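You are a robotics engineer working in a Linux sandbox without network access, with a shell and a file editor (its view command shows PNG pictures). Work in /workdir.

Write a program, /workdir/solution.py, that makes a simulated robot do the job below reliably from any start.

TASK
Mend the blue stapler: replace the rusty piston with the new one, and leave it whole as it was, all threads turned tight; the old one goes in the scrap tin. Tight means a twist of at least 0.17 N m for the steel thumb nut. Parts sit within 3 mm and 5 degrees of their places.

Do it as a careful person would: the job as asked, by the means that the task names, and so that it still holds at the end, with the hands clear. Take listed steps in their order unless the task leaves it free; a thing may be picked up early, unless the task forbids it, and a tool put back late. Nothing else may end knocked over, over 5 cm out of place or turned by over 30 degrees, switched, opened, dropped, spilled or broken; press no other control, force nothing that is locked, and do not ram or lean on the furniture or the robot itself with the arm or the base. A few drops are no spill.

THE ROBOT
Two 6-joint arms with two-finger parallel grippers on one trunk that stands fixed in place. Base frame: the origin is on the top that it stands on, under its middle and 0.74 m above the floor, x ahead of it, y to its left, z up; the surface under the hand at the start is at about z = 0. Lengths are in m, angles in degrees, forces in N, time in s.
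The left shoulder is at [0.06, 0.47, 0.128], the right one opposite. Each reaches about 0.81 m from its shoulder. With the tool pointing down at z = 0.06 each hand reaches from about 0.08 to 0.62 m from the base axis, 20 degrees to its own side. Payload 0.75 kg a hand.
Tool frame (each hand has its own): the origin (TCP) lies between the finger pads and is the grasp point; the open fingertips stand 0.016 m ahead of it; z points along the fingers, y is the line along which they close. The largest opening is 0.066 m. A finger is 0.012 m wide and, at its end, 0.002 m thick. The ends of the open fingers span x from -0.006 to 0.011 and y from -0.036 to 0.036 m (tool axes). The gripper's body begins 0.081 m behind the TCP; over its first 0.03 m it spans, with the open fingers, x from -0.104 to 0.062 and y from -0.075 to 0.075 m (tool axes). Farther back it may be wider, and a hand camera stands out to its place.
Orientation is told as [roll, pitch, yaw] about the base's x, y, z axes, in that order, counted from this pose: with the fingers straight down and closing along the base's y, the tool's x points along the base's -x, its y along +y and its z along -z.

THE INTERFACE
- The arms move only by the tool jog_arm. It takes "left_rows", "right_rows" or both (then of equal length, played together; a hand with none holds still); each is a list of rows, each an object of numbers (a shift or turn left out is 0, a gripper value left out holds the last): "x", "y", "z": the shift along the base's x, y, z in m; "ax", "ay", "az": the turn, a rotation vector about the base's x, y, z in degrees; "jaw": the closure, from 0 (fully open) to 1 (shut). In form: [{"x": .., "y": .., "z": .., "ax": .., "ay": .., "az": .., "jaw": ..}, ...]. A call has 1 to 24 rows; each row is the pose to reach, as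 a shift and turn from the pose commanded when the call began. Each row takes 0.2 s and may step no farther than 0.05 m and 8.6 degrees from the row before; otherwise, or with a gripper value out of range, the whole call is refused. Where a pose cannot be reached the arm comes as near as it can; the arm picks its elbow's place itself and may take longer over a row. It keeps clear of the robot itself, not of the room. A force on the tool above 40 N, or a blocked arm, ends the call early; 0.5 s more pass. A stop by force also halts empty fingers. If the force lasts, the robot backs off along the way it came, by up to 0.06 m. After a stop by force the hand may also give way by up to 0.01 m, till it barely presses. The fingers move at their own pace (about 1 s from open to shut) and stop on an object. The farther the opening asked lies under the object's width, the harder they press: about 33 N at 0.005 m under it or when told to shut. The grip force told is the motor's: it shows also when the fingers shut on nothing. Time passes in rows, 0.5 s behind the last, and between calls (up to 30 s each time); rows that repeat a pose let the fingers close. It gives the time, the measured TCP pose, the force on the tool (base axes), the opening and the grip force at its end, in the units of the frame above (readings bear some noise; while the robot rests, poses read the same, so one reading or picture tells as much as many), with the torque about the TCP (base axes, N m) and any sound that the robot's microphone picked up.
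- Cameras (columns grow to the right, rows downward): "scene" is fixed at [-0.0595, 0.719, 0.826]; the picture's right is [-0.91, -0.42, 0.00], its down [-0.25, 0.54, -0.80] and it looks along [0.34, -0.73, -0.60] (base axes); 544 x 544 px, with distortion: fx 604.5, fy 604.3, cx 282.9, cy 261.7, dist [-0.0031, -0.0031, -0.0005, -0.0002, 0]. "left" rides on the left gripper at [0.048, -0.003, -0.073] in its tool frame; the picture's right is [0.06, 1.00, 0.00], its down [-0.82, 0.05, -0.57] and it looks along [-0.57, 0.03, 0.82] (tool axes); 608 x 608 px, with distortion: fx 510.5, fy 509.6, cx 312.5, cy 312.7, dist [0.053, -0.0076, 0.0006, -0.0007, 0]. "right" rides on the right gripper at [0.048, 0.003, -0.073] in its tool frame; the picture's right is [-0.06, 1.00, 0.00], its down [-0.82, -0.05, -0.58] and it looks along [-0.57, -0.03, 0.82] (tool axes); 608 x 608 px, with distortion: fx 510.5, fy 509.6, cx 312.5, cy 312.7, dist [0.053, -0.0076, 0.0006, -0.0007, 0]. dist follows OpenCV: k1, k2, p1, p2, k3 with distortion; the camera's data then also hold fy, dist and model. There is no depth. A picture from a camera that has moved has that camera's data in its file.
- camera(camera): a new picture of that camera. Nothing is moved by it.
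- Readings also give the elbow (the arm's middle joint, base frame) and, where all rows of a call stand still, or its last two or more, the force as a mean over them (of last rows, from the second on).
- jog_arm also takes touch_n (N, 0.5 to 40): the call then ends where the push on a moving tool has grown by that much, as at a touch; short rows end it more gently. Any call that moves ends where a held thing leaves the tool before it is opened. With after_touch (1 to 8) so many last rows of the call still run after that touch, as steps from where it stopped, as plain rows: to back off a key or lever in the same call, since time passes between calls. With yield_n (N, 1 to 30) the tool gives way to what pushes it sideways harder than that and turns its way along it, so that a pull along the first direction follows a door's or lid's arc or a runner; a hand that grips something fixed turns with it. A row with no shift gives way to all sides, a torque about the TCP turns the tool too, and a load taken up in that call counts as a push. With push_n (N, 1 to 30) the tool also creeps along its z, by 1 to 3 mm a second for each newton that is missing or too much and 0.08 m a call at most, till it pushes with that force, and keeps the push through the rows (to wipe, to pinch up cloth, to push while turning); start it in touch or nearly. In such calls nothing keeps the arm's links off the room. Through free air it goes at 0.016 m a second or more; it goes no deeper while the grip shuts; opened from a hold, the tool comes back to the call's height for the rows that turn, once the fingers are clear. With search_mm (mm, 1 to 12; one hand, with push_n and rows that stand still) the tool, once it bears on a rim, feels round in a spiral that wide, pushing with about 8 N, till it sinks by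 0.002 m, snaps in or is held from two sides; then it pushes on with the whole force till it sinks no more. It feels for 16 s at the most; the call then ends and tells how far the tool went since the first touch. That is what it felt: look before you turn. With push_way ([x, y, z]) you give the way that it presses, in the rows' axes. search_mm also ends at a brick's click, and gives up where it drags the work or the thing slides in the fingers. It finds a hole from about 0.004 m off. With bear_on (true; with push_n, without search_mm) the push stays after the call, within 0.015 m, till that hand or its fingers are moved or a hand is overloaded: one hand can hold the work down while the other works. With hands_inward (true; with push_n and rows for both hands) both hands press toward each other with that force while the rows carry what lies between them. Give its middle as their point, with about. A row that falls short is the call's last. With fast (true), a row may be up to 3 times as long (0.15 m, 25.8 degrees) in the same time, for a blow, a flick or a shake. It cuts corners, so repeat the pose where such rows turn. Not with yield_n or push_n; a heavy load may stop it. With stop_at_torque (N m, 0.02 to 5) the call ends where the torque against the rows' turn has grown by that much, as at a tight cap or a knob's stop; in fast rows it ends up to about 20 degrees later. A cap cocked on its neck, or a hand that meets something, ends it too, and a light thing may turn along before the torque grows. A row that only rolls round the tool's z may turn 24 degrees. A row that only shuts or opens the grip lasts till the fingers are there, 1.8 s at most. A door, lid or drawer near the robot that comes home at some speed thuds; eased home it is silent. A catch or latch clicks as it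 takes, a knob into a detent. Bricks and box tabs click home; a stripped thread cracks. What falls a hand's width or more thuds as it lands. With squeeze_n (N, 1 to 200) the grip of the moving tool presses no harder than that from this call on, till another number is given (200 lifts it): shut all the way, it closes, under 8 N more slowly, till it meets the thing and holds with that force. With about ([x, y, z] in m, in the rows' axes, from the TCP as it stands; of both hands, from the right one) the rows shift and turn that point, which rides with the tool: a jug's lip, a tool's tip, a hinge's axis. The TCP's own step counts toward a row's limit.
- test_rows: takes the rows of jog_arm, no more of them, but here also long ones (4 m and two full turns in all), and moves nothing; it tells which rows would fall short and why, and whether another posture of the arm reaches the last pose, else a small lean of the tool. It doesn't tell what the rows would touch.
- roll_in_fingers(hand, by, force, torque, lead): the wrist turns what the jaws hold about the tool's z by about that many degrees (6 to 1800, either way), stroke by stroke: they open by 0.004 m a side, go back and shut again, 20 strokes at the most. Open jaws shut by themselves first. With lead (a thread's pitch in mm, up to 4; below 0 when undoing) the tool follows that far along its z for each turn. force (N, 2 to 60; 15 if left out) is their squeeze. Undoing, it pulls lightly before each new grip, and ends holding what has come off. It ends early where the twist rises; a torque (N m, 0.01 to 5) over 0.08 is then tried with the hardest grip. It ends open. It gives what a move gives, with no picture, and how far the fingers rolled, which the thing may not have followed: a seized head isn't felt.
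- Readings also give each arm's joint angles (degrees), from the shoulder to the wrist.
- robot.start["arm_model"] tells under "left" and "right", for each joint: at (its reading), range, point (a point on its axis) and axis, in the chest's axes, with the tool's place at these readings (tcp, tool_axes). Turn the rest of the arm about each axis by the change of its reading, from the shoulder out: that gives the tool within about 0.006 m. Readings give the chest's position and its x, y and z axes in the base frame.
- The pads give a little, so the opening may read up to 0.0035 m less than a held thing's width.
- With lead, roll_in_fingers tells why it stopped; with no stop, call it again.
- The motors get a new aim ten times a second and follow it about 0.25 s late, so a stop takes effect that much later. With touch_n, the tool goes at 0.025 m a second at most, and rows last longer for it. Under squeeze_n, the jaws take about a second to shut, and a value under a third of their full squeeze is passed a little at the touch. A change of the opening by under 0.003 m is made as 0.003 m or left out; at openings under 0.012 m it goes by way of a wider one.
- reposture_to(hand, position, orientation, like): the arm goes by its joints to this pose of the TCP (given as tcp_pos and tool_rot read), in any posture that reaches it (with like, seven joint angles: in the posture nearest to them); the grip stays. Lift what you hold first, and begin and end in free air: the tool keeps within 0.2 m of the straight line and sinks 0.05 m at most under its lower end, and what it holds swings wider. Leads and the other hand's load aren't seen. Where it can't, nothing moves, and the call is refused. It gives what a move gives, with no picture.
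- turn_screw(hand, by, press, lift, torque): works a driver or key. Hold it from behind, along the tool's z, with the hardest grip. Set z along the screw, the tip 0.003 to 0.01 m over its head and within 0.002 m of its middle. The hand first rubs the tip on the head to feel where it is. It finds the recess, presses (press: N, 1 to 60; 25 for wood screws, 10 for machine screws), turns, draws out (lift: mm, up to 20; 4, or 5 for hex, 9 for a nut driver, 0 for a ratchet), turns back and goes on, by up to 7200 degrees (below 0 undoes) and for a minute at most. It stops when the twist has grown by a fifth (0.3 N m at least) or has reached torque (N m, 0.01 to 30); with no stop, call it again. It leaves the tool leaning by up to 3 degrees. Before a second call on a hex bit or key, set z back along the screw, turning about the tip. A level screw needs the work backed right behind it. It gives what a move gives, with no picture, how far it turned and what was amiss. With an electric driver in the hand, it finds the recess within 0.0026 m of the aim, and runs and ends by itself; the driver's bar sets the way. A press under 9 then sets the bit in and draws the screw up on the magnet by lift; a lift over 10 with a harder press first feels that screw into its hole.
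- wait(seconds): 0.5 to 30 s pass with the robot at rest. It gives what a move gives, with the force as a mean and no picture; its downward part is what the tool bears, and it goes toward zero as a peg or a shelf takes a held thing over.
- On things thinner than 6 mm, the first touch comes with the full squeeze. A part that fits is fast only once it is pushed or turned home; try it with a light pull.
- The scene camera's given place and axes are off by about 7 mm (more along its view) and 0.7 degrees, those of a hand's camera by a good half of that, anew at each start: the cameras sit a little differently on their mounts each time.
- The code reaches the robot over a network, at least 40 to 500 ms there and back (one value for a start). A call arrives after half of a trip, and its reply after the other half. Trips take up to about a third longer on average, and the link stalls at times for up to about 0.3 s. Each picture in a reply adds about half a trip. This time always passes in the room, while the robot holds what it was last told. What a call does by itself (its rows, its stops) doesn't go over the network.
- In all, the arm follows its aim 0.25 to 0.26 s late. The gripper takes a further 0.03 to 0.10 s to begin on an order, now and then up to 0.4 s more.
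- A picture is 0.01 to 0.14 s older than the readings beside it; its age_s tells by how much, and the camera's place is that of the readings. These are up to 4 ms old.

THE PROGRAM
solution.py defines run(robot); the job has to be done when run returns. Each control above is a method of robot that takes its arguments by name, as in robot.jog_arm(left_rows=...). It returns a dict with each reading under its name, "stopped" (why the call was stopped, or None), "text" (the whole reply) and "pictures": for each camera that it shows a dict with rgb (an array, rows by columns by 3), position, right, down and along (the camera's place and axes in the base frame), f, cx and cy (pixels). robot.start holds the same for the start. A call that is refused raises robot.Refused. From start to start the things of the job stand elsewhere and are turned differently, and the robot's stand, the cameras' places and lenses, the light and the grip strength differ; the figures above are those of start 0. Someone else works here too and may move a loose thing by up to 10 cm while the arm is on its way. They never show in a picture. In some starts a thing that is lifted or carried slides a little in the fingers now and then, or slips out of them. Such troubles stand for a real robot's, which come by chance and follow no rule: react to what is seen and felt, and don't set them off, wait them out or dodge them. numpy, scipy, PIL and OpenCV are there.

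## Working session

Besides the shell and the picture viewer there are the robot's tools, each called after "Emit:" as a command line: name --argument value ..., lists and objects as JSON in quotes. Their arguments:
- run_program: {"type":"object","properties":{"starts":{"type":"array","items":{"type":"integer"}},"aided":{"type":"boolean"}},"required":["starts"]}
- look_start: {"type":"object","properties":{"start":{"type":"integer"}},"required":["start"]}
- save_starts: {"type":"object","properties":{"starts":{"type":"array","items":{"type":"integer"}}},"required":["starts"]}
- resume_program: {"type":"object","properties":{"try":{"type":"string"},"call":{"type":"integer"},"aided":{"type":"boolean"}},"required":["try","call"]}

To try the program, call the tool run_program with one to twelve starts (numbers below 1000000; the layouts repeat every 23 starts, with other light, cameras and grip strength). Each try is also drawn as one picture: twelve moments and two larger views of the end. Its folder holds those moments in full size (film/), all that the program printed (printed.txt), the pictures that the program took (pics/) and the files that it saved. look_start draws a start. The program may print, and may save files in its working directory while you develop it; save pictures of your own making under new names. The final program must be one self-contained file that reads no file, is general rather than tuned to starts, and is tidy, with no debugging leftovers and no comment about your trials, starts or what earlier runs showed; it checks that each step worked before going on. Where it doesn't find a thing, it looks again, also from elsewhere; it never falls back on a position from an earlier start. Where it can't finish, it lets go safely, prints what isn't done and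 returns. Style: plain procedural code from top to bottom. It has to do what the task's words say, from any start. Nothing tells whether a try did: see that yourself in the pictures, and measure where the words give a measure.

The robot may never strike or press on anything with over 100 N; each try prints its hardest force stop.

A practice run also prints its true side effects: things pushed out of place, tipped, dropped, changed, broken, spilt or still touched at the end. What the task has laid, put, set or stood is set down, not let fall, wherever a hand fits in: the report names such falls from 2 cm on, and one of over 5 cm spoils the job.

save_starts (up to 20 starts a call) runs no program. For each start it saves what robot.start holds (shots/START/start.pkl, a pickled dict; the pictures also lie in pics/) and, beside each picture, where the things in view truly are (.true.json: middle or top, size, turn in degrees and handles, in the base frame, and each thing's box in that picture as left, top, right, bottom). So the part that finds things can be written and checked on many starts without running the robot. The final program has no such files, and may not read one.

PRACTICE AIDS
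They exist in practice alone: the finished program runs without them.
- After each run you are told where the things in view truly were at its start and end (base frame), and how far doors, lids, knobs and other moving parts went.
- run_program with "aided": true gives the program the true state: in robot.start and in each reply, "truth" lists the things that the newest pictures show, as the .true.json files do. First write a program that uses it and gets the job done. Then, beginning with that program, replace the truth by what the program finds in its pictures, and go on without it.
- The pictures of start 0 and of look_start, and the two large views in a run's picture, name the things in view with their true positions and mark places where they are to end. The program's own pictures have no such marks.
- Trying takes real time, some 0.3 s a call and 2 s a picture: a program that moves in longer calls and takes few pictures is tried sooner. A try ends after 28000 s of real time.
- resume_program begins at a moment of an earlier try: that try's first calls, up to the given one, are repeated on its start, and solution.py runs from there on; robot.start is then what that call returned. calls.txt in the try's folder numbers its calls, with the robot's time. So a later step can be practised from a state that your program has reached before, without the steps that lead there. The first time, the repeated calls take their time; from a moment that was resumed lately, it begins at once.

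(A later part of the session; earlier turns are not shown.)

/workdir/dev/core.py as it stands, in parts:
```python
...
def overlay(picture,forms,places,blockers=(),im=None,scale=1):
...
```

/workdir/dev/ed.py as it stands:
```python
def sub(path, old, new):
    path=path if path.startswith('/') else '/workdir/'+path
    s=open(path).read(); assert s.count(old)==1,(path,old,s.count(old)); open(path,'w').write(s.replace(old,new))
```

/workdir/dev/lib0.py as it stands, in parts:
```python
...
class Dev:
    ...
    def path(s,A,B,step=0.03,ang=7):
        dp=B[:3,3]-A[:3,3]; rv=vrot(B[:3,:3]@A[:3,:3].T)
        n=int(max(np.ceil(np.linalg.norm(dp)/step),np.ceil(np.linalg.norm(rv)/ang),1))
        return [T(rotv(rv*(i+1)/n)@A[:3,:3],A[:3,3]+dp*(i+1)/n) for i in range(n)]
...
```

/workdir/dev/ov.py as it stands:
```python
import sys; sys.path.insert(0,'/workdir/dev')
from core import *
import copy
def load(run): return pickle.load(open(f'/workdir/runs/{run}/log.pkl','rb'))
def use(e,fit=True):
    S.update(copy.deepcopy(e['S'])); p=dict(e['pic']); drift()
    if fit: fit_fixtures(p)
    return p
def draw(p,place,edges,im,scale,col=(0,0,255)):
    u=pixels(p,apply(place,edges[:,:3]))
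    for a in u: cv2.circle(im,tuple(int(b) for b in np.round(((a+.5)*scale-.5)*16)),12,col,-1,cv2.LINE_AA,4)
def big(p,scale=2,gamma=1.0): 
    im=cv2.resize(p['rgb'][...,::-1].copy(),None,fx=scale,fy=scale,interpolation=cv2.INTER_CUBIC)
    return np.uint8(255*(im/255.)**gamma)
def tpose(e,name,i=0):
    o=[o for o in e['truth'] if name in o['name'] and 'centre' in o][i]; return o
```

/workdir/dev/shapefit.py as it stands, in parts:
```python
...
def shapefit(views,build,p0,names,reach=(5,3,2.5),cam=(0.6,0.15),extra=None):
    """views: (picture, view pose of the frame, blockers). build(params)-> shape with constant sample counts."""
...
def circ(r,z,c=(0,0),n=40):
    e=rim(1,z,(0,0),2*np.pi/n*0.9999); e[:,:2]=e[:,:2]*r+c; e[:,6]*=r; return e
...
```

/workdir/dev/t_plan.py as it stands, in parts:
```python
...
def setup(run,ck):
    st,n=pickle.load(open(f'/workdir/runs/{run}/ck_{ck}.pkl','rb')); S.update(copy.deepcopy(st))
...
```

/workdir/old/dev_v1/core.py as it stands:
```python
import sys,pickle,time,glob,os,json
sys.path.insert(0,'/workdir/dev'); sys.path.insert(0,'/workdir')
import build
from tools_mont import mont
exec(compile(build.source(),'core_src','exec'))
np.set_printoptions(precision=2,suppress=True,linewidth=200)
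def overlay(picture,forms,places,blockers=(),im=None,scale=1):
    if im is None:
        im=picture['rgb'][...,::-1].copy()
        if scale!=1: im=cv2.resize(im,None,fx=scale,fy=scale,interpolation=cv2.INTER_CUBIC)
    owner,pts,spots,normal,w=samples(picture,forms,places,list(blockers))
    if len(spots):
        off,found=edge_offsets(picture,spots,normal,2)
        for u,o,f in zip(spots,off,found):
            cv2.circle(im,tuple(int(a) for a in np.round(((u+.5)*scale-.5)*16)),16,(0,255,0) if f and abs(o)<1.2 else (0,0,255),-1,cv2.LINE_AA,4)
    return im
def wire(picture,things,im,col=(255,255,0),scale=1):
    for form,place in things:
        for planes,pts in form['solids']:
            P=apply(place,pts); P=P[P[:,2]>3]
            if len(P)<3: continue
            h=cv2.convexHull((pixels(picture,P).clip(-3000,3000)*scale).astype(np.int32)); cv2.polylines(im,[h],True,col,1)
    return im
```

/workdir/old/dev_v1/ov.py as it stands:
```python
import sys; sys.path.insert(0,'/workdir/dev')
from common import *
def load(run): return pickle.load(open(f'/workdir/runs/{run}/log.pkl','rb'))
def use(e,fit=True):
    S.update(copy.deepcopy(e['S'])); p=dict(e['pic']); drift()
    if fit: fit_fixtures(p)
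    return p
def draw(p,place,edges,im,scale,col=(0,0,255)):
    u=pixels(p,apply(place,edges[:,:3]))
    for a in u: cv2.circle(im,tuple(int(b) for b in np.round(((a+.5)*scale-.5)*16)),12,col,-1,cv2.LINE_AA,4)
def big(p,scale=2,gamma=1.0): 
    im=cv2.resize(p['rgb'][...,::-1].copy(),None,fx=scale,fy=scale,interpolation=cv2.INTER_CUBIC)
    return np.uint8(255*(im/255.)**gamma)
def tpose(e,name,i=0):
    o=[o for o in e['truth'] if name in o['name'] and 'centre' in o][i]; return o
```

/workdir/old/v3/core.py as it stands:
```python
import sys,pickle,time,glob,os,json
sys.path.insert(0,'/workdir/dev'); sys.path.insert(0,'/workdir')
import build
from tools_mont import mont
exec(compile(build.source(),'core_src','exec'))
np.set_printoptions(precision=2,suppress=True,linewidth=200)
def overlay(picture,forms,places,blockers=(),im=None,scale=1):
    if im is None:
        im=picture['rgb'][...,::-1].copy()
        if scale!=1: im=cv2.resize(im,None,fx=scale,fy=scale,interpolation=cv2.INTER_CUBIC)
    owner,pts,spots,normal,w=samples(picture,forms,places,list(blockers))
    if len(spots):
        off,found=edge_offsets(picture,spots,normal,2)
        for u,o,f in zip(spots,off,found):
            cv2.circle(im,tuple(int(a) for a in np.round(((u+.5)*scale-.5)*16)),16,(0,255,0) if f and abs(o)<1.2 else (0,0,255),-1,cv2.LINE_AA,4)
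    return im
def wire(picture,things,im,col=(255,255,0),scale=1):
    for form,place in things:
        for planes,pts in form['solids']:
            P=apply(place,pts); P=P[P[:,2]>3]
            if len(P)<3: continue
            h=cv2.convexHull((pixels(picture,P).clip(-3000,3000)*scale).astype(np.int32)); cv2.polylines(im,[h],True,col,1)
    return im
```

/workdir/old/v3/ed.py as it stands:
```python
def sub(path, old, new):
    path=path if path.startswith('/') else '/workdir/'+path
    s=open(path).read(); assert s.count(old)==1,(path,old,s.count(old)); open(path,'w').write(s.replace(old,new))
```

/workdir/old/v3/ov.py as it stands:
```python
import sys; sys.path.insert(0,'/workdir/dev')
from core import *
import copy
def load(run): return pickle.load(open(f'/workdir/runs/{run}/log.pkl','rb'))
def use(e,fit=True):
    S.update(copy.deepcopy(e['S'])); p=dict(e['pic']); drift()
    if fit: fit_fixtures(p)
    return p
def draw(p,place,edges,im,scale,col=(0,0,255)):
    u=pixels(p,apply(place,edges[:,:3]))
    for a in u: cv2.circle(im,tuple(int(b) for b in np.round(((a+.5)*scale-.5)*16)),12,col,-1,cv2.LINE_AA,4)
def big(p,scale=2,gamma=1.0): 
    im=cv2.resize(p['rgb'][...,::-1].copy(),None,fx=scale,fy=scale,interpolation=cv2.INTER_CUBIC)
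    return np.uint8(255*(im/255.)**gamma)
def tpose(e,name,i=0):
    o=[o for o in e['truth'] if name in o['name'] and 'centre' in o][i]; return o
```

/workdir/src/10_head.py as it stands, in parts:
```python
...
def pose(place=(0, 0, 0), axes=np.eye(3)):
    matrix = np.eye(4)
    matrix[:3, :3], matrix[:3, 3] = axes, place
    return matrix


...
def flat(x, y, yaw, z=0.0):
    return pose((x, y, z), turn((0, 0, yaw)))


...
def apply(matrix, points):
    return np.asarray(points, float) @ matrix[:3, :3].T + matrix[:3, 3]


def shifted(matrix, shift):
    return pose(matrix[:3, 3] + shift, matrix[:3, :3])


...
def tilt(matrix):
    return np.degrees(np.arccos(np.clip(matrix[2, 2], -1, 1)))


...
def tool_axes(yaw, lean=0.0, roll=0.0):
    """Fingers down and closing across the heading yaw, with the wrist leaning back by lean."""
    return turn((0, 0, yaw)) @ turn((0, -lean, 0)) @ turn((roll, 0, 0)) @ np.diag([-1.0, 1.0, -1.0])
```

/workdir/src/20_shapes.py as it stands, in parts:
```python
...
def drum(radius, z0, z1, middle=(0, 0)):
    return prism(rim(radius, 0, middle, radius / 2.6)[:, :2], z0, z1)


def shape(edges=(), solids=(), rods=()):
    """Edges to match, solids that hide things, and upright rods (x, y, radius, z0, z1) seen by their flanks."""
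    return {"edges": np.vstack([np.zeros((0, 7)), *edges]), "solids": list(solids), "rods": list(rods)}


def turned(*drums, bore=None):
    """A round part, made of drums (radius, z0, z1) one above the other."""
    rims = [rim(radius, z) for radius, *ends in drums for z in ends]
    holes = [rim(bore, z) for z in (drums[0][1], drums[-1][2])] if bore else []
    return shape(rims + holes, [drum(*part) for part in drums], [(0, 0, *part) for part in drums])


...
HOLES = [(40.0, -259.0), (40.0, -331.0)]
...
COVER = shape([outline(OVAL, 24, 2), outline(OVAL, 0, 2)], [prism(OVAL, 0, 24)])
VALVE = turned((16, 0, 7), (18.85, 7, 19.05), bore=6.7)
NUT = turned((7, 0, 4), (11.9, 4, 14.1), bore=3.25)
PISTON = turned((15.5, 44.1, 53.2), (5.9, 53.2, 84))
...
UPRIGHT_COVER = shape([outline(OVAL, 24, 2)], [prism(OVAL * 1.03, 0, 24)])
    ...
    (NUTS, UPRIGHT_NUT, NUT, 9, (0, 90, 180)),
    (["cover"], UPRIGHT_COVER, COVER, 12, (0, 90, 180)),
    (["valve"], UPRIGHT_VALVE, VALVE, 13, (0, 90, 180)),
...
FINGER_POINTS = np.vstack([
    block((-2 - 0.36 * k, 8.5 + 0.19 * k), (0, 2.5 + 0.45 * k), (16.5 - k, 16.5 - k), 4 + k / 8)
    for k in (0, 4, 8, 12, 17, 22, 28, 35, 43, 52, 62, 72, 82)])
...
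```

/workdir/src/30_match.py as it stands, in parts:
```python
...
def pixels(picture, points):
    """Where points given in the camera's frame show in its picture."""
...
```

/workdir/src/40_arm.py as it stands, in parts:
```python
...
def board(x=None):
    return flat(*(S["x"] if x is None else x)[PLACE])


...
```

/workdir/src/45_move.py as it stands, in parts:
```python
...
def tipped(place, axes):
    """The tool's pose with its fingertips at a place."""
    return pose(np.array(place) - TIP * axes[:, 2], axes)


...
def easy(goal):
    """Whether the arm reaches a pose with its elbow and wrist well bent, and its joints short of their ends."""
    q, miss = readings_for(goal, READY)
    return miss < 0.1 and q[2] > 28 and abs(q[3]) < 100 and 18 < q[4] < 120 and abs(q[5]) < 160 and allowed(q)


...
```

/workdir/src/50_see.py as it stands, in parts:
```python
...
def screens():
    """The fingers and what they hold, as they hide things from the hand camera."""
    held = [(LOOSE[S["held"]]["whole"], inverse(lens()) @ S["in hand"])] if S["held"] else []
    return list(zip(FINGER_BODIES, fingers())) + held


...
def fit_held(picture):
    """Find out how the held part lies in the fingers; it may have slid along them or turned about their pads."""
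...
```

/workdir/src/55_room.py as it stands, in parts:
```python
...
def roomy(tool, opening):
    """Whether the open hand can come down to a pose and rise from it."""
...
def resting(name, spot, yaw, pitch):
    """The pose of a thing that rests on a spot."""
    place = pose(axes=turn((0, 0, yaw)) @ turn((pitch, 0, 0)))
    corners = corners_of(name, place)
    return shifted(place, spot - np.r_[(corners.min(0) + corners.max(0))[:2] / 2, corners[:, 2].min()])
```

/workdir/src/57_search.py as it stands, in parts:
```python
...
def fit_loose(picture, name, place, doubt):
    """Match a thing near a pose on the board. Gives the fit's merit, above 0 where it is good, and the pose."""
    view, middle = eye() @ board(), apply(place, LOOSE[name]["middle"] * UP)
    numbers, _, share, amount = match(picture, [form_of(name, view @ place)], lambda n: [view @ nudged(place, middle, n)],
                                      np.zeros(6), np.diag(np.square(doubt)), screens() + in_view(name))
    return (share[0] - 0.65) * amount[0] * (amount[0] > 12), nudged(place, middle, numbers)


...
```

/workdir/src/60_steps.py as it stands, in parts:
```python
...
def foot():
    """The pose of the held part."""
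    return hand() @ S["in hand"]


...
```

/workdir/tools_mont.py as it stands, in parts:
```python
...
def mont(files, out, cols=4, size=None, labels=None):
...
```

Emit:
resume_program --try "026_start101" --call 213 --aided true

```text
start 101: the program ran to its end; ended at 559 s after 185 calls; force stops 0; side effects: none; picture: runs/027_start101/film.png
truly, at the start (base frame, m): new piston middle [0.36, -0.289, 0.062], turned -90.0 degrees; stapler head cover middle [0.32, -0.03, 0.169], turned -90.0 degrees; steel thumb nut middle [0.32, 0.004, 0.188], turned -90.0 degrees; steel thumb nut middle [0.32, -0.064, 0.188], turned -90.0 degrees; scrap tin top [0.225, -0.315, 0.016], turned -90.0 degrees; scrap tin middle [0.225, -0.315, 0.025], turned -90.0 degrees; clamped air stapler middle [0.32, -0.099, 0.103], turned -90.0 degrees; seat foam middle [0.48, 0.6, 0.032]; service board middle [0.3, -0.08, 0.031], turned -90.0 degrees; bare seat pad middle [0.48, 0.6, 0.008], turned -94.0 degrees; stapler leaflet middle [0.586, -0.12, 0.133], turned -90.0 degrees; staple strip middle [0.57, -0.364, 0.009], turned -88.0 degrees
truly, at the end (base frame, m): new piston middle [0.36, -0.289, 0.062], turned -90.0 degrees; head valve middle [0.2, -0.205, 0.031], turned -180.0 degrees; stapler head cover middle [0.201, -0.01, 0.024], turned 100.0 degrees; steel thumb nut middle [0.202, -0.15, 0.019], turned 91.0 degrees; rusty piston middle [0.32, -0.031, 0.132], turned -90.0 degrees; clamped air stapler middle [0.32, -0.1, 0.103], turned -90.0 degrees; service board middle [0.3, -0.08, 0.031], turned -90.0 degrees; scrap tin middle [0.225, -0.315, 0.025], turned -90.0 degrees; seat foam middle [0.48, 0.6, 0.032]; stapler leaflet middle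 [0.586, -0.12, 0.133], turned -90.0 degrees; bare seat pad middle [0.48, 0.6, 0.008], turned -94.0 degrees; tape measure middle [0.576, 0.166, 0.033], turned -107.0 degrees
#284 EXC there is no place to put the far nut down
#363 EXC there is no place to put the valve down
#387 EXC there is no place to put the cover down
```

```bash
cd /workdir; cut -c1-230 runs/027_start101/trace.txt | grep -v " fit " | head -120
```

```text
#213 t306  > odd_grip far nut
#213 t306  < odd_grip far nut  tips [-115.8 -170.4   49.3] lean [1.7 2.3] w 50.2 F [-0.4, 0.7, -3.3]
#213 t306  > come_to far nut 
#219 t315   still far nut True [(array([ 0.2,  0.1,  0. ,  0. , -0. , -0. ]), np.float64(1.0), 47)] board [-119.1  -69.7   12. ] tilt 0 axis -155 base-mid [ 207. -104.   19.]
    T steel thumb nut [0.201, -0.101, 0.019] 119.0 0 [0.025, 0.025, 0.014]
    T steel thumb nut [0.202, -0.15, 0.019] 91.0 0 [0.025, 0.025, 0.014]
#222 t318   still far nut True [(array([-0. , -0.2,  0.2,  0. , -0.1, -0. ]), np.float64(1.0), 61)] board [-119.1  -69.9   12.2] tilt 0 axis -154 base-mid [ 207. -104.   19.]
    T steel thumb nut [0.201, -0.101, 0.019] 119.0 0 [0.025, 0.025, 0.014]
    T steel thumb nut [0.202, -0.15, 0.019] 91.0 0 [0.025, 0.025, 0.014]
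#225 t322   settled in 3 err [-0.1  0.   0.7] give [ 0.1 -1.3 -0.1 -0.1 -0.1  0. ]
#225 t322  < come_to far nut   tips [-116.8  -69.6   16.7] lean [43.7  0.5] w 33.8 F [-0.6, 2.1, -0.6]
#225 t322  > lift far nut
#226 t323   shut far nut 20  tips [-117.6  -69.8   15.7] lean [43.5  0.7] w 23.7 F [-0.2, -1.0, -0.2]
#227 t325   moved foot [-119.1  -69.5   34.6] tilt [ 0.2 -0.5] yaw 90.3 w 23.7 F [-0.7, 2.3, -2.6]
#229 t326   held far nut [(array([-0.2,  0.1, -0.2,  0. , -0. ,  0.2]), np.float64(1.0), 59)] foot [-119.3  -70.3   34.4] tilt [ 0.3 -0.5] yaw 90.3 w 23.7 F [0.4, 1.5, -1.7]
    T steel thumb nut [0.2, -0.101, 0.042] 119.0 1 [0.025, 0.025, 0.014]
    T steel thumb nut [0.202, -0.15, 0.019] 91.0 0 [0.025, 0.025, 0.014]
#229 t326  < lift far nut  foot [-119.3  -70.3   34.4] tilt [ 0.3 -0.5] yaw 90.3 w 23.7 F [0.4, 1.5, -1.7]
#229 t326  > park far nut
#231 t329   roll 35 q6 -40.0 lead 0.98 twist -0.01 foot [-119.9  -68.9  221.7] tilt [ -3.9 -25.4] yaw 66.0 w 23.7 F [-0.5, 1.8, -0.7]
#235 t336   held far nut [(array([ 0.1,  0. , -0.2,  0. , -0.8,  0.1]), np.float64(0.95), 59)] foot [-120.8  -63.4   45.3] tilt [  0.2 -57.3] yaw 0.2 w 23.7 F [0.3, -0.2, 0.5]
    T steel thumb nut [0.199, -0.101, 0.045] 0.0 90 [0.025, 0.025, 0.014]
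    T steel thumb nut [0.202, -0.15, 0.019] 91.0 0 [0.025, 0.025, 0.014]
#236 t338   > release far nut
#238 t341   < release far nut  tips [-120.9  -66.7   47.6] lean [ 0.8 37.1] w 33.8 F [0.7, 0.2, -2.2]
#240 t342   still far nut True [(array([ 0.4,  0.4,  0. ,  0. , -0. , -0. ]), np.float64(0.94), 57)] board [-120.3  -61.5   23.9] tilt 90 axis -90 base-mid [ 206. -103.   24.]
    T steel thumb nut [0.2, -0.099, 0.025] 0.0 90 [0.025, 0.025, 0.014]
    T steel thumb nut [0.202, -0.15, 0.019] 91.0 0 [0.025, 0.025, 0.014]
#240 t342  < park far nut  tips [-120.6  -66.7   48. ] lean [ 0.8 37.1] w 33.8 F [0.0, 1.2, -2.0]
#245 t350  VIEW far nut board [-120.3  -61.5   23.9] tilt 90 axis -90 base-mid [ 206. -103.   24.]
    T steel thumb nut [0.2, -0.099, 0.025] 0.0 90 [0.025, 0.025, 0.014]
    T steel thumb nut [0.202, -0.15, 0.019] 91.0 0 [0.025, 0.025, 0.014]
#250 t358  VIEW far nut board [-120.3  -61.5   23.9] tilt 90 axis -90 base-mid [ 206. -103.   24.]
    T steel thumb nut [0.2, -0.099, 0.025] 0.0 90 [0.025, 0.025, 0.014]
    T steel thumb nut [0.202, -0.15, 0.019] 91.0 0 [0.025, 0.025, 0.014]
#256 t366  VIEW far nut board [-120.3  -61.5   23.9] tilt 90 axis -90 base-mid [ 206. -103.   24.]
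    T steel thumb nut [0.2, -0.099, 0.025] 0.0 90 [0.025, 0.025, 0.014]
    T steel thumb nut [0.202, -0.15, 0.019] 91.0 0 [0.025, 0.025, 0.014]
#262 t375  VIEW far nut board [-120.3  -61.5   23.9] tilt 90 axis -90 base-mid [ 206. -103.   24.]
    T steel thumb nut [0.2, -0.099, 0.025] 0.0 90 [0.025, 0.025, 0.014]
    T steel thumb nut [0.202, -0.15, 0.019] 91.0 0 [0.025, 0.025, 0.014]
#268 t384  VIEW far nut board [-120.3  -61.5   23.9] tilt 90 axis -90 base-mid [ 206. -103.   24.]
    T steel thumb nut [0.2, -0.099, 0.025] 0.0 90 [0.025, 0.025, 0.014]
    T steel thumb nut [0.202, -0.15, 0.019] 91.0 0 [0.025, 0.025, 0.014]
CHECKPOINT n268 268
#268 t384  > odd_grip far nut
#268 t384  < odd_grip far nut  tips [-119.6  -65.7   70.5] lean [ 0.2 -0. ] w 65.7 F [-0.2, -0.1, 1.1]
#268 t384  > come_to far nut 
#274 t394   still far nut True [(array([ 0.6, -0.7,  0.1,  0. ,  0. ,  0.4]), np.float64(0.85), 87)] board [-119.7  -62.2   24. ] tilt 90 axis -90 base-mid [ 206. -103.   24.]
    T steel thumb nut [0.2, -0.099, 0.025] 0.0 90 [0.025, 0.025, 0.014]
    T steel thumb nut [0.202, -0.15, 0.019] 91.0 0 [0.025, 0.025, 0.014]
#277 t397   still far nut True [(array([ 0. ,  0.2,  0.2,  0.1,  0. , -0. ]), np.float64(0.93), 102)] board [-119.7  -62.    24.3] tilt 90 axis -90 base-mid [ 207. -103.   24.]
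    T steel thumb nut [0.2, -0.099, 0.025] 0.0 90 [0.025, 0.025, 0.014]
    T steel thumb nut [0.202, -0.15, 0.019] 91.0 0 [0.025, 0.025, 0.014]
#280 t400   settled in 3 err [ 0.1  0.3 -0.9] give [ 0.2 -1.9 -0.1 -0.1 -0.1  0.1]
#280 t400  < come_to far nut   tips [-119.   -71.3   18. ] lean [  0.2 -40.5] w 33.6 F [-0.6, -2.7, -0.5]
#280 t400  > lift far nut
#281 t401   shut far nut 20  tips [-119.3  -70.3   18.7] lean [  0.5 -40.4] w 23.7 F [0.5, 2.3, 0.1]
#282 t403   moved foot [-118.9  -62.4   43.8] tilt [  0.5 -57.3] yaw 0.5 w 23.7 F [-0.2, -0.4, -2.1]
#284 t404   held far nut [(array([-0.2,  0.2, -1.1, -0. , -0.1,  0. ]), np.float64(0.9), 99)] foot [-119.1  -61.5   45.1] tilt [  0.5 -57.3] yaw 0.5 w 23.7 F [-0.4, -0.2, -2.3]
    T steel thumb nut [0.2, -0.099, 0.045] 0.0 90 [0.025, 0.025, 0.014]
    T steel thumb nut [0.202, -0.15, 0.019] 91.0 0 [0.025, 0.025, 0.014]
#284 t404  < lift far nut  foot [-119.1  -61.5   45.1] tilt [  0.5 -57.3] yaw 0.5 w 23.7 F [-0.4, -0.2, -2.3]
#284 t404  > park far nut
#284 t404  EXC there is no place to put the far nut down
#284 t404  > let_go 
#284 t404   > park far nut
#287 t408    held far nut [(array([ 0. ,  0. , -0.1, -0. ,  0. ,  0. ]), np.float64(0.93), 99)] foot [-121.1  -62.2   45.4] tilt [ 10.  -56.4] yaw 10.0 w 23.7 F [1.9, 5.8, -1.6]
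    T steel thumb nut [0.2, -0.1, 0.045] 10.0 90 [0.025, 0.025, 0.014]
    T steel thumb nut [0.202, -0.15, 0.019] 91.0 0 [0.025, 0.025, 0.014]
#288 t411    > release far nut
#290 t413    < release far nut  tips [-119.5  -71.    41. ] lean [  7.7 -39.3] w 33.6 F [0.5, 0.5, -1.7]
#292 t414    still far nut True [(array([ 0.1, -0.2,  0.1,  0. ,  0. ,  0.2]), np.float64(0.76), 82)] board [-121.5  -62.6   24. ] tilt 90 axis -80 base-mid [ 206. -104.   24.]
    T steel thumb nut [0.2, -0.099, 0.025] 10.0 90 [0.025, 0.025, 0.014]
    T steel thumb nut [0.202, -0.15, 0.019] 91.0 0 [0.025, 0.025, 0.014]
#292 t414   < park far nut  tips [-119.6  -70.8   41.5] lean [  7.7 -39.3] w 33.6 F [0.4, 0.4, -3.0]
#292 t414  < let_go   tips [-119.6  -70.8   41.5] lean [  7.7 -39.3] w 33.6 F [0.4, 0.4, -3.0]
#292 t414  > odd_grip valve
#292 t414  < odd_grip valve  tips [-119.6  -70.8   41.5] lean [  7.7 -39.3] w 33.6 F [0.4, 0.4, -3.0]
#292 t414  > come_to valve 
#297 t422   still valve True [(array([ 0.4, -0.1, -0. ,  0.1,  0. ,  0. ]), np.float64(0.92), 82)] board [-118.  -173.8   12. ] tilt 0 axis -64 base-mid [ 207. -208.   22.]
    T head valve [0.202, -0.204, 0.022] -90.0 0 [0.038, 0.038, 0.019]
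#300 t425   still valve True [(array([-0.3,  0. , -0.2,  0.1,  0.1,  0. ]), np.float64(0.86), 105)] board [-118.3 -173.8   11.8] tilt 0 axis -50 base-mid [ 207. -208.   21.]
    T head valve [0.202, -0.204, 0.022] -90.0 0 [0.038, 0.038, 0.019]
#304 t430   settled in 4 err [ 0.4 -0.2  0.3] give [ 0.2 -1.1 -0.1 -0.1  0.1  0.2]
#304 t430  < come_to valve   tips [-116.6 -174.4   19.8] lean [ 20.4 -35. ] w 49.8 F [-0.4, -0.2, -0.6]
#304 t430  > lift valve
#305 t431   shut valve 20  tips [-116.7 -174.5   20. ] lean [ 20.3 -35. ] w 36.3 F [-0.6, -2.6, 0.9]
#306 t433   moved foot [-118.2 -174.4   31.2] tilt [ 0.2 -0.1] yaw 30.0 w 36.3 F [0.2, -0.7, -2.9]
#308 t434   held valve [(array([ 0.3, -0.2, -0.3, -0.2, -0.2, -0.4]), np.float64(0.81), 94)] foot [-118.  -173.8   31.8] tilt [ 0.6 -0.1] yaw 30.3 w 36.3 F [0.9, 0.1, -2.7]
    T head valve [0.202, -0.205, 0.042] -90.0 0 [0.038, 0.038, 0.019]
#308 t434  < lift valve  foot [-118.  -173.8   31.8] tilt [ 0.6 -0.1] yaw 30.3 w 36.3 F [0.9, 0.1, -2.7]
#308 t434  > park valve
#314 t445   held valve [(array([ 0.1,  0.1, -0.2,  0.3, -0.6,  0.8]), np.float64(0.81), 94)] foot [-121.2 -165.3   51.5] tilt [  9.5 -56.5] yaw 9.5 w 36.3 F [0.4, -0.8, 0.8]
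    T head valve [0.2, -0.206, 0.051] -169.0 89 [0.038, 0.038, 0.019]
#315 t447   > release valve
#317 t449   < release valve  tips [-121.8 -174.3   51.6] lean [-7.1 38.9] w 50.4 F [-0.6, -0.2, -2.4]
#319 t450   still valve True [(array([ 1.3,  0.4, -0.1,  0.1,  0. , -0.9]), np.float64(0.82), 100)] board [-120.4 -163.1   30.7] tilt 90 axis -81 base-mid [ 207. -207.   31.]
    T head valve [0.201, -0.203, 0.031] -170.0 90 [0.038, 0.038, 0.019]
#319 t450  < park valve  tips [-121.4 -174.    51.9] lean [-7.1 38.9] w 50.4 F [1.0, 0.8, -2.8]
#324 t458  VIEW valve board [-120.4 -163.1   30.7] tilt 90 axis -81 base-mid [ 207. -207.   31.]
    T head valve [0.201, -0.203, 0.031] -170.0 90 [0.038, 0.038, 0.019]
#329 t466  VIEW valve board [-120.4 -163.1   30.7] tilt 90 axis -81 base-mid [ 207. -207.   31.]
    T head valve [0.201, -0.203, 0.031] -170.0 90 [0.038, 0.038, 0.019]
#335 t474  VIEW valve board [-120.4 -163.1   30.7] tilt 90 axis -81 base-mid [ 207. -207.   31.]
    T head valve [0.201, -0.203, 0.031] -170.0 90 [0.038, 0.038, 0.019]
#341 t482  VIEW valve board [-120.4 -163.1   30.7] tilt 90 axis -81 base-mid [ 207. -207.   31.]
    T head valve [0.201, -0.203, 0.031] -170.0 90 [0.038, 0.038, 0.019]
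#346 t490  VIEW valve board [-120.4 -163.1   30.7] tilt 90 axis -81 base-mid [ 207. -207.   31.]
    T head valve [0.201, -0.203, 0.031] -170.0 90 [0.038, 0.038, 0.019]
CHECKPOINT n346 346
#346 t490  > odd_grip valve
#346 t490  < odd_grip valve  tips [-119.7 -170.9   72.4] lean [-0.2 -0.2] w 65.9 F [0.3, -0.4, 3.2]
#346 t490  > come_to valve 
#352 t500   still valve True [(array([ 0.3, -0.5, -0.2, -0.1, -0. ,  0.7]), np.float64(0.69), 142)] board [-120.3 -163.5   30.6] tilt 90 axis -80 base-mid [ 207. -207.   31.]
    T head valve [0.201, -0.203, 0.031] -170.0 90 [0.038, 0.038, 0.019]
#355 t503   still valve True [(array([-0.2, -0. , -0.1, -0.2, -0. , -0. ]), np.float64(0.67), 164)] board [-120.5 -163.6   30.4] tilt 90 axis -80 base-mid [ 207. -207.   30.]
    T head valve [0.201, -0.203, 0.031] -170.0 90 [0.038, 0.038, 0.019]
#359 t507   settled in 4 err [-0.3  0.4  0.1] give [ 0.  -1.1 -0.  -0.2 -0.1  0.1]
#359 t507  < come_to valve   tips [-117.9 -176.2   25.2] lean [  6.5 -36.1] w 50.6 F [0.0, -0.3, -0.7]
```

```bash
cd /workdir; cat > /tmp/v.py <<'EOF'
import sys; sys.path.insert(0,'/workdir/dev')
from ov import *
ims=[];labs=[]
L={e['n']:e for e in load('027_start101')}
for name,ns in (('far nut',(245,250,256,262,268,274,277,284)),('valve',(324,329,335,341,346,352,355,314))):
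    for n in ns:
        e=L[n]; p=use(e)
        v=eye()@(board()@S['lying'][name] if name in S['lying'] else foot())
        u=pixels(p,apply(v,(0,0,9))).astype(int); r=int(510*(22 if 'nut' in name else 30)/v[2,3])
        im=cv2.copyMakeBorder(p['rgb'][...,::-1],300,300,300,300,0)[u[1]+300-r:u[1]+300+r,u[0]+300-r:u[0]+300+r]
        ims.append(np.uint8(255*(im/255.)**.7)); labs.append(str(n))
mont(ims,'/workdir/tmp/m.png',4,360,labs)
EOF
python3 /tmp/v.py; grep -v " fit " runs/027_start101/trace.txt | cut -c1-200 | sed -n '135,200p'
```

```text
#371 t520    still valve True [(array([ 0. , -0.1, -0.2, -0.2, -0. ,  0.3]), np.float64(0.83), 142)] board [-119.8 -165.3   30.6] tilt 90 axis -90 base-mid [ 205. -209.   31.]
    T head valve [0.2, -0.205, 0.031] -180.0 90 [0.038, 0.038, 0.019]
#371 t520   < park valve  tips [-119.4 -180.2   44.9] lean [  0.6 -37.1] w 50.4 F [0.1, 0.8, -1.8]
#371 t520  < let_go   tips [-119.4 -180.2   44.9] lean [  0.6 -37.1] w 50.4 F [0.1, 0.8, -1.8]
#371 t520  > odd_grip cover
#371 t520  < odd_grip cover  tips [-119.4 -180.2   44.9] lean [  0.6 -37.1] w 50.4 F [0.1, 0.8, -1.8]
#371 t520  > come_to cover 
#377 t531   still cover True [(array([ 0.2,  0.1,  0.2, -0.1,  0. ,  0.3]), np.float64(0.92), 88)] board [-119.9   20.2   12.2] tilt 0 axis 68 base-mid [207. -14.  24.]
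    T stapler head cover [0.2, -0.01, 0.024] -90.0 0 [0.09, 0.052, 0.024]
#380 t534   still cover True [(array([ 0.1, -0.1, -0.1,  0.1, -0. , -0. ]), np.float64(0.92), 92)] board [-119.8   20.1   12.1] tilt 0 axis -69 base-mid [207. -14.  24.]
    T stapler head cover [0.2, -0.01, 0.024] -90.0 0 [0.09, 0.052, 0.024]
#383 t538   settled in 3 err [-0.3 -0.2  0.2] give [ 0.  -1.2 -0.1  0.1 -0.  -0.1]
#383 t538  < come_to cover   tips [-119.7   20.4   18.9] lean [-0.2 32.6] w 65.5 F [0.9, 2.7, -1.7]
#383 t538  > lift cover
#384 t539   shut cover 25  tips [-119.8   20.3   19. ] lean [-0.2 32.6] w 51.9 F [-0.4, -0.6, -0.1]
#385 t541   moved foot [-120.3   16.6   26.5] tilt [0.3 1. ] yaw -179.9 w 51.9 F [0.3, -0.7, -5.2]
#387 t542   held cover [(array([ 0.3, -0.4, -0. ,  0.2,  0.9, -0.1]), np.float64(1.0), 75)] foot [-120.6   17.5   27.3] tilt [0.4 0. ] yaw -179.6 w 51.9 F [0.2, 0.5, -5.4]
    T stapler head cover [0.199, -0.013, 0.039] -90.0 0 [0.09, 0.052, 0.024]
#387 t542  < lift cover  foot [-120.6   17.5   27.3] tilt [0.4 0. ] yaw -179.6 w 51.9 F [0.2, 0.5, -5.4]
#387 t542  > park cover
#387 t542  EXC there is no place to put the cover down
#387 t542  > let_go 
#387 t542   > park cover
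#393 t553    held cover [(array([-0. , -0. ,  0.1, -0. , -0. , -0.1]), np.float64(1.0), 75)] foot [-118.9   21.    28.7] tilt [0.7 0.4] yaw 10.4 w 51.9 F [-2.3, -9.4, -1.7]
    T stapler head cover [0.201, -0.01, 0.041] 100.0 1 [0.09, 0.052, 0.024]
#394 t555    > release cover
#396 t558    < release cover  tips [-120.    24.3   48.5] lean [  5.  -30.7] w 65.9 F [-0.1, 0.2, 0.9]
#398 t558    still cover True [(array([ 0.2, -0.1,  0. , -0. ,  0. ,  0. ]), np.float64(1.0), 122)] board [-119.5   20.1   12. ] tilt 0 axis 88 base-mid [207. -14.  24.]
    T stapler head cover [0.201, -0.01, 0.024] 100.0 0 [0.09, 0.052, 0.024]
#398 t558   < park cover  tips [-120.    24.1   48.6] lean [  5.  -30.6] w 65.9 F [0.4, 0.3, -0.1]
#398 t558  < let_go   tips [-120.    24.1   48.6] lean [  5.  -30.6] w 65.9 F [0.4, 0.3, -0.1]
```

View /workdir/tmp/m.png

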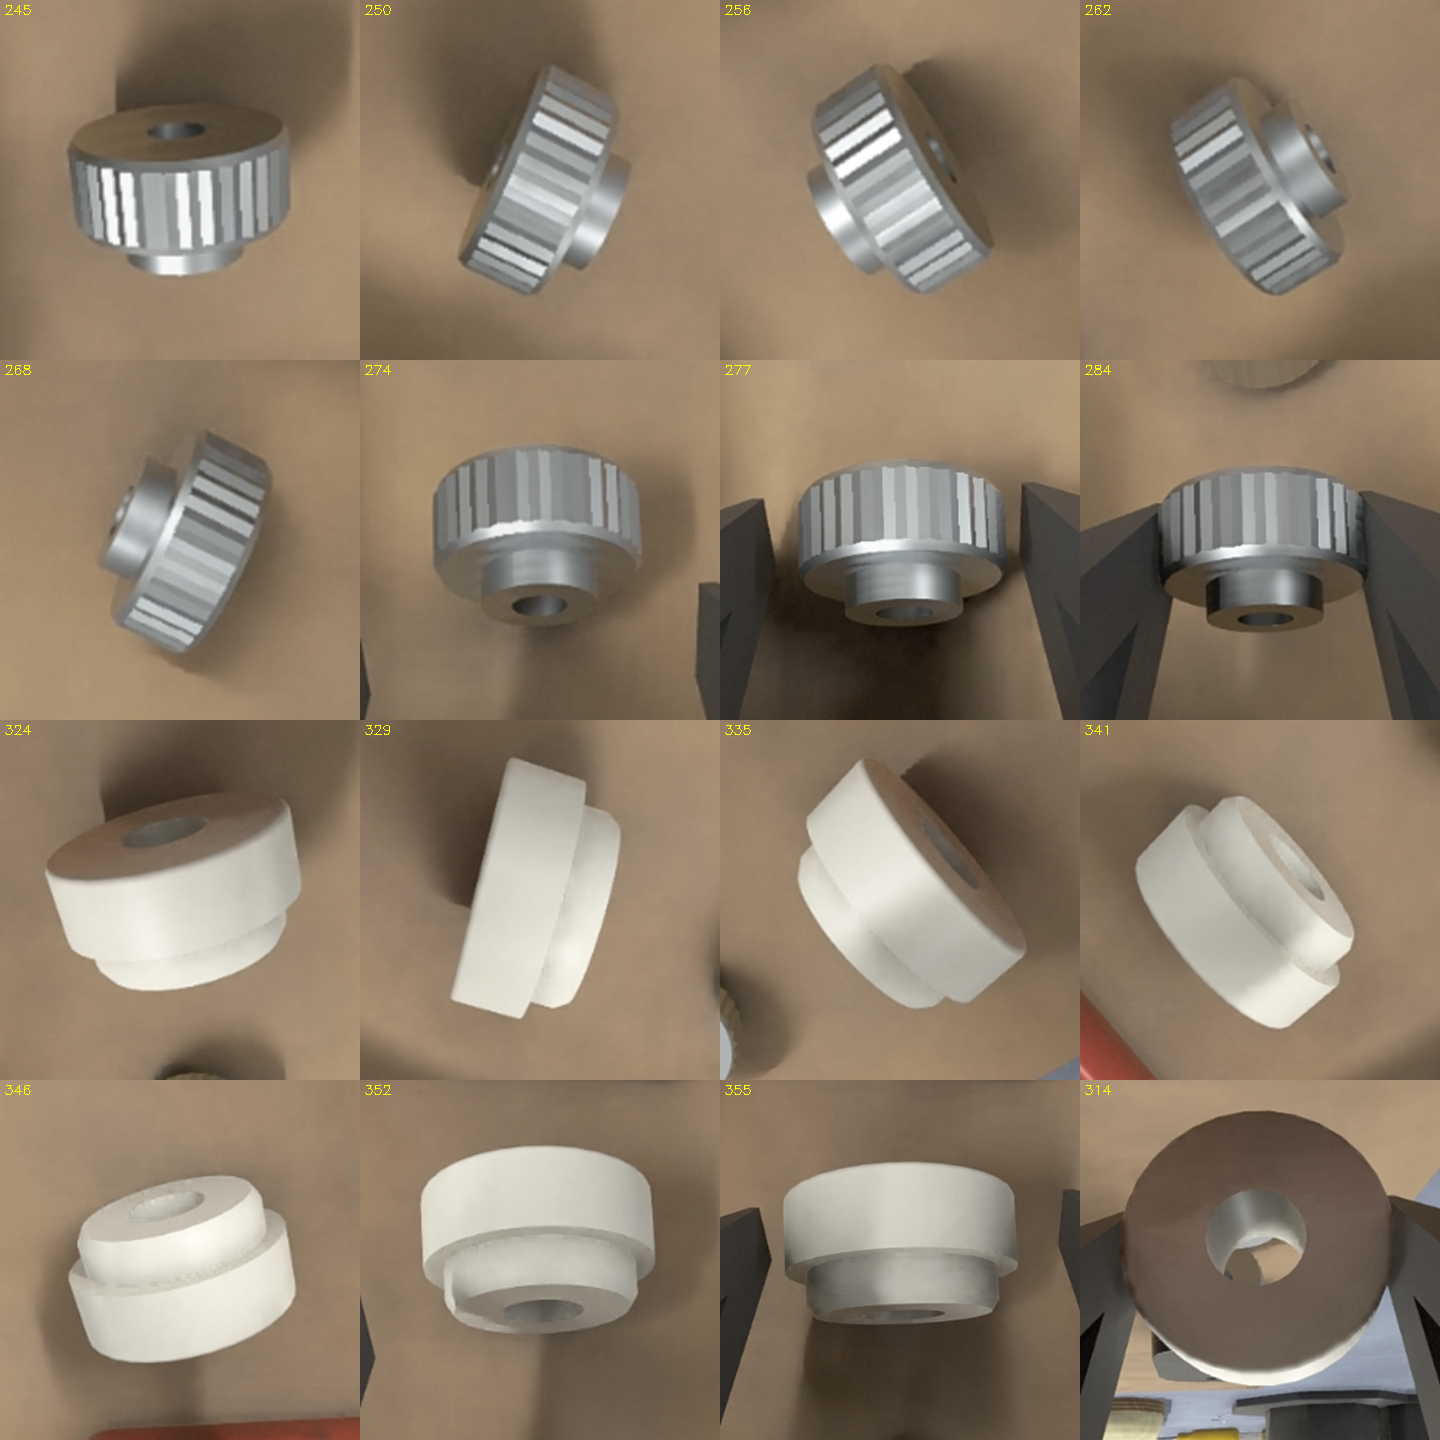

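```bash
cd /workdir; cat > /tmp/v.py <<'EOF'
import sys; sys.path.insert(0,'/workdir/dev')
from shapefit import *
L={e['n']:e for e in load('027_start101')}
def vs(name,ns):
    out=[]
    for n in ns:
        e=L[n]; p=use(e)
        if name in S['lying']:
            m,pl=fit_loose(p,name,S['lying'][name],RESTING); v=eye()@board()@pl
        else: fit_held(p); v=eye()@foot()
        out.append((p,v,screens()[:2]))
    return out
def nut(p):
    rb,zb,rk,z0,z1,rt,rh=p
    return shape([circ(rb,0),circ(rb,zb),circ(rk,z0),circ(rk,z1),circ(rt,14.1),circ(rh,0),circ(rh,14.1)],[drum(rb,0,zb),drum(rk,z0,z1),drum(rt,zb,14.1)],[])
def valve(p):
    rc,rb,zc,zb,rk,rh=p
    return shape([circ(rc,0),circ(rb,zc),circ(rb,zb),circ(rk,zb),circ(rk,19.05),circ(rh,0),circ(rh,19.05)],[drum(rc,0,zb),drum(rb,zc,zb),drum(rk,zb,19.05)],[])
ims=[]
for name,ns,b,p0,names in (('far nut',(245,250,256,262,268,274,277,284),nut,(6.7,4,12.3,5,13,11.6,3.25),'rb zb rk z0 z1 rt rh'),('valve',(324,329,335,341,346,352,355,314),valve,(14.8,16,1.5,7,18.85,6.7),'rc rb zc zb rk rh')):
    V=vs(name,ns); p,W=shapefit(V,b,p0,names,reach=(3,2.5,2),cam=(.6,1.0))
    for (pic,_,bl),v in zip(V,W):
        im=overlay(pic,[b(p)],[v],bl,scale=3); u=pixels(pic,apply(v,(0,0,9))).astype(int)*3; r=3*int(510*(20 if 'nut' in name else 28)/v[2,3])
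        ims.append(cv2.copyMakeBorder(im,900,900,900,900,0)[u[1]+900-r:u[1]+900+r,u[0]+900-r:u[0]+900+r])
mont(ims,'/workdir/tmp/m.png',4,360)
EOF
python3 /tmp/v.py | grep rms
```

```text
rb=6.99±0.03 zb=4.01±0.04 rk=12.50±0.04 z0=4.99±0.03 z1=13.08±0.03 rt=11.88±0.06 rh=3.32±0.03 rms 0.2
rc=14.66±0.06 rb=15.97±0.06 zc=1.79±0.07 zb=7.10±0.03 rk=19.06±0.06 rh=6.93±0.04 rms 0.28
```

```bash
cd /workdir; python3 - <<'EOF'
import sys; sys.path.insert(0,'/workdir/dev')
from ed import sub
sub('src/20_shapes.py','VALVE = turned((16, 0, 7), (18.85, 7, 19.05), bore=6.7)','VALVE = turned((14.7, 0, 7), (16, 1.8, 7), (19, 7, 19.05), bore=6.85)')
sub('src/20_shapes.py','NUT = turned((7, 0, 4), (11.9, 4, 14.1), bore=3.25)','NUT = turned((7, 0, 4), (12.5, 5, 13), (11.9, 4, 14.1), bore=3.3)')
sub('src/20_shapes.py','(["cover"], UPRIGHT_COVER, COVER, 12, (0, 90, 180))','(["cover"], UPRIGHT_COVER, COVER, 12, (0,))')
EOF
cat > /tmp/p.py <<'EOF'
import sys; sys.path.insert(0,'/workdir/dev')
from t_plan import *
for run in ('026_start101','026_start105'):
    setup(run,'s3'); name='new piston'; del S['lying'][name]
    print(run,board()[:3,3], S['pivots'][1])
    for lean in (-80,-70,-60,-50,-40,40,50,60,70,80):
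        grip=tipped(72*UP,tool_axes(90,lean))@pose((-3,0,4.5))
        s=''
        for hole in HOLES:
            s+=' '+''.join('#' if roomy(board()@flat(*hole,yaw,20)@grip,22) else '+' if easy(board()@flat(*hole,yaw,20)@grip) else '.' for yaw in range(-180,180,10))
        print(lean,s)
    print('lying: slant -> yaws')
    for pitch in (72,108):
      for lean in range(-100,101,10):
        s=''
        for yaw in range(-180,180,10):
            p=resting(name,np.array([-120,-150,12]),yaw,pitch); S['lying']={'tin':S['lying']['tin']}
            best='.'
            for spin in (0,180):
                tool=board()@p@flat(0,0,spin)@tipped(72*UP,tool_axes(90,lean))@pose((-3,0,4.5))
                if tool[2,2]<-0.4:
                    tool=shifted(tool,np.clip(12+1.5-apply(tool,FINGER_POINTS)[:,2].min(),0,3.5)*UP); sl=180-tilt(tool)
                    best='#' if roomy(tool,22) else '+' if easy(tool) else '-'
            s+=best
        if set(s)!={'.'}: print(pitch,lean,'slant %.0f'%sl,s)
EOF
python3 /tmp/p.py
```

```text
026_start101 [326.92 -35.04   0.  ] [  60.01 -470.01  128.1 ]
-80  ++++++.............++++++++........+ ##++++...........+++++++++........##
-70  ##+++++...........+++++++++.......## ##+++++.........+++++++++#........##
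-60  ##+++++++........+++++++++##......## ##++++++......++++++++++###.......##
-50  ##+++++++++...++++++++++++###.....## ##+++++++++++++++#++++######......##
-40  ##++++++++++++++++++++++++####....## ##+++++++++++++++#++++#######.....##
40  ++++++++####.#######++++++++......++ ###########.########+++++++......++#
50  ++++++++###...######++++++++......++ ##########...#######+++++++......++#
60  ++++++++##.....#####++++++.........+ ++++++###.....######++++++.......+++
70  ++++++++#.......+++++++++........... ++++++##.......#####+++++.........++
80  .+++++++.........+++++++............ ++++++.........#####+++............+
lying: slant -> yaws
72 -100 slant 28 ###+++++++++++++#################--#
72 -90 slant 18 ######+++++++++##################--#
72 -80 slant 8 #######++#+++########++#########----
72 -70 slant 2 -####################+++++####++----
72 -60 slant 12 -####################+++++++++++----
72 -50 slant 22 --###################+++++++++++----
72 -40 slant 32 --#############--####++++++++++-----
72 -30 slant 42 --#++++########--####++++++++++-----
72 -20 slant 52 --#++++#######-----##++++++++++-----
72 -10 slant 62 --#++++#####-------++++++++++++-----
72 10 slant 62 -++++++++++++------++++++++++++-----
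72 20 slant 52 +++++++######------+++++++++++++++++
72 30 slant 42 ###++++########--####+++++++++++++++
72 40 slant 32 ####+++########--####+++++++++++++++
72 50 slant 22 ###############--####++++++++++++++#
72 60 slant 12 ###############--####++++++++++++++#
72 70 slant 2 ###############---####+++######++++#
72 80 slant 8 ##############-----#################
72 90 slant 18 ##############-----#################
72 100 slant 28 ###++++######+------################
108 -100 slant 8 -####################+++++++++++----
108 -90 slant 18 -####################+++++++++++----
108 -80 slant 28 --#############--####++++++++++-----
108 -70 slant 38 --##+++#######---####++++++++++-----
108 -60 slant 48 ---++++#######-----#+++++++++++-----
108 -50 slant 58 ---++++#####-------++++++++++++-----
108 50 slant 58 +++++++++++++------+++++++++++++++++
108 60 slant 48 +++++++######------+++++++++++++++++
108 70 slant 38 ####+++#######---+++++++++++++++++++
108 80 slant 28 ###############--####+++++++++++++++
108 90 slant 18 ###############--####++++++++++++++#
108 100 slant 8 ###############---###++++++++++++++#
026_start105 [365.   -25.67   0.  ] [  60.1 -470.1  128.2]
-80  ++++++.............+++++++........++ ##+++.............+++++++........###
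-70  ##++++............++++++++........## ##++++...........++++++++........###
-60  ##+++++..........+++++++++#......### ##+++++........+++++++++##.......###
-50  ##+++++++.......++++++++++###....### ##+++++++....++++#++++######.....###
-40  ##++++++++++++++++++++++++###....### ##+++++++++++++++#++++######.....###
40  ++++++++###..#######++++++++.....+++ ##########..########+++++++......++#
50  ++++++++###...######+++++++.......++ ##########...#######+++++++......++#
60  ++++++++#......#####+++++..........+ ++++++##......######+++++........+++
70  ++++++++........++++++++............ ++++++#........#####++++...........+
80  .+++++++........++++++++............ ++++++#........#####+++.............
lying: slant -> yaws
72 -100 slant 28 ###++++++++++++++################-##
72 -90 slant 18 ######+++++++++#################---#
72 -80 slant 8 #######++++++########+++########---#
72 -70 slant 2 #####################+++++##+#+-----
72 -60 slant 12 #####################++++++++++-----
72 -50 slant 22 #####################++++++++++-----
72 -40 slant 32 -#############---####+++++++++------
72 -30 slant 42 -####++#######---####+++++++++------
72 -20 slant 52 -###++++####------+##+++++++++------
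72 -10 slant 62 -###++++####------++++++++++++------
72 10 slant 62 -+++++++++++------++++++++++++------
72 20 slant 52 +++#++++####------++++++++++++++++++
72 30 slant 42 #####++#######---####+++++++++++++++
72 40 slant 32 ##############---####+++++++++++++++
72 50 slant 22 ##############--#####++++++++++++++#
72 60 slant 12 ##############---####++++++++++++++#
72 70 slant 2 ##############---####++++######++++#
72 80 slant 8 #############-----###++#########+###
72 90 slant 18 #############-----##################
72 100 slant 28 ###+++++++++#-----##################
108 -100 slant 8 #####################++++++++++-----
108 -90 slant 18 #####################++++++++++-----
108 -80 slant 28 -#############---####+++++++++------
108 -70 slant 38 -############----####+++++++++------
108 -60 slant 48 -###++++####------+#++++++++++------
108 -50 slant 58 -+++++++####------++++++++++++------
108 50 slant 58 ++++++++++++------+++++++++++++-----
108 60 slant 48 +++#++++####------++++++++++++++++++
108 70 slant 38 #############----+++++++++++++++++++
108 80 slant 28 ##############---####+++++++++++++++
108 90 slant 18 ##############--#####++++++++++++++#
108 100 slant 8 ##############---####++++++++++++++#
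```

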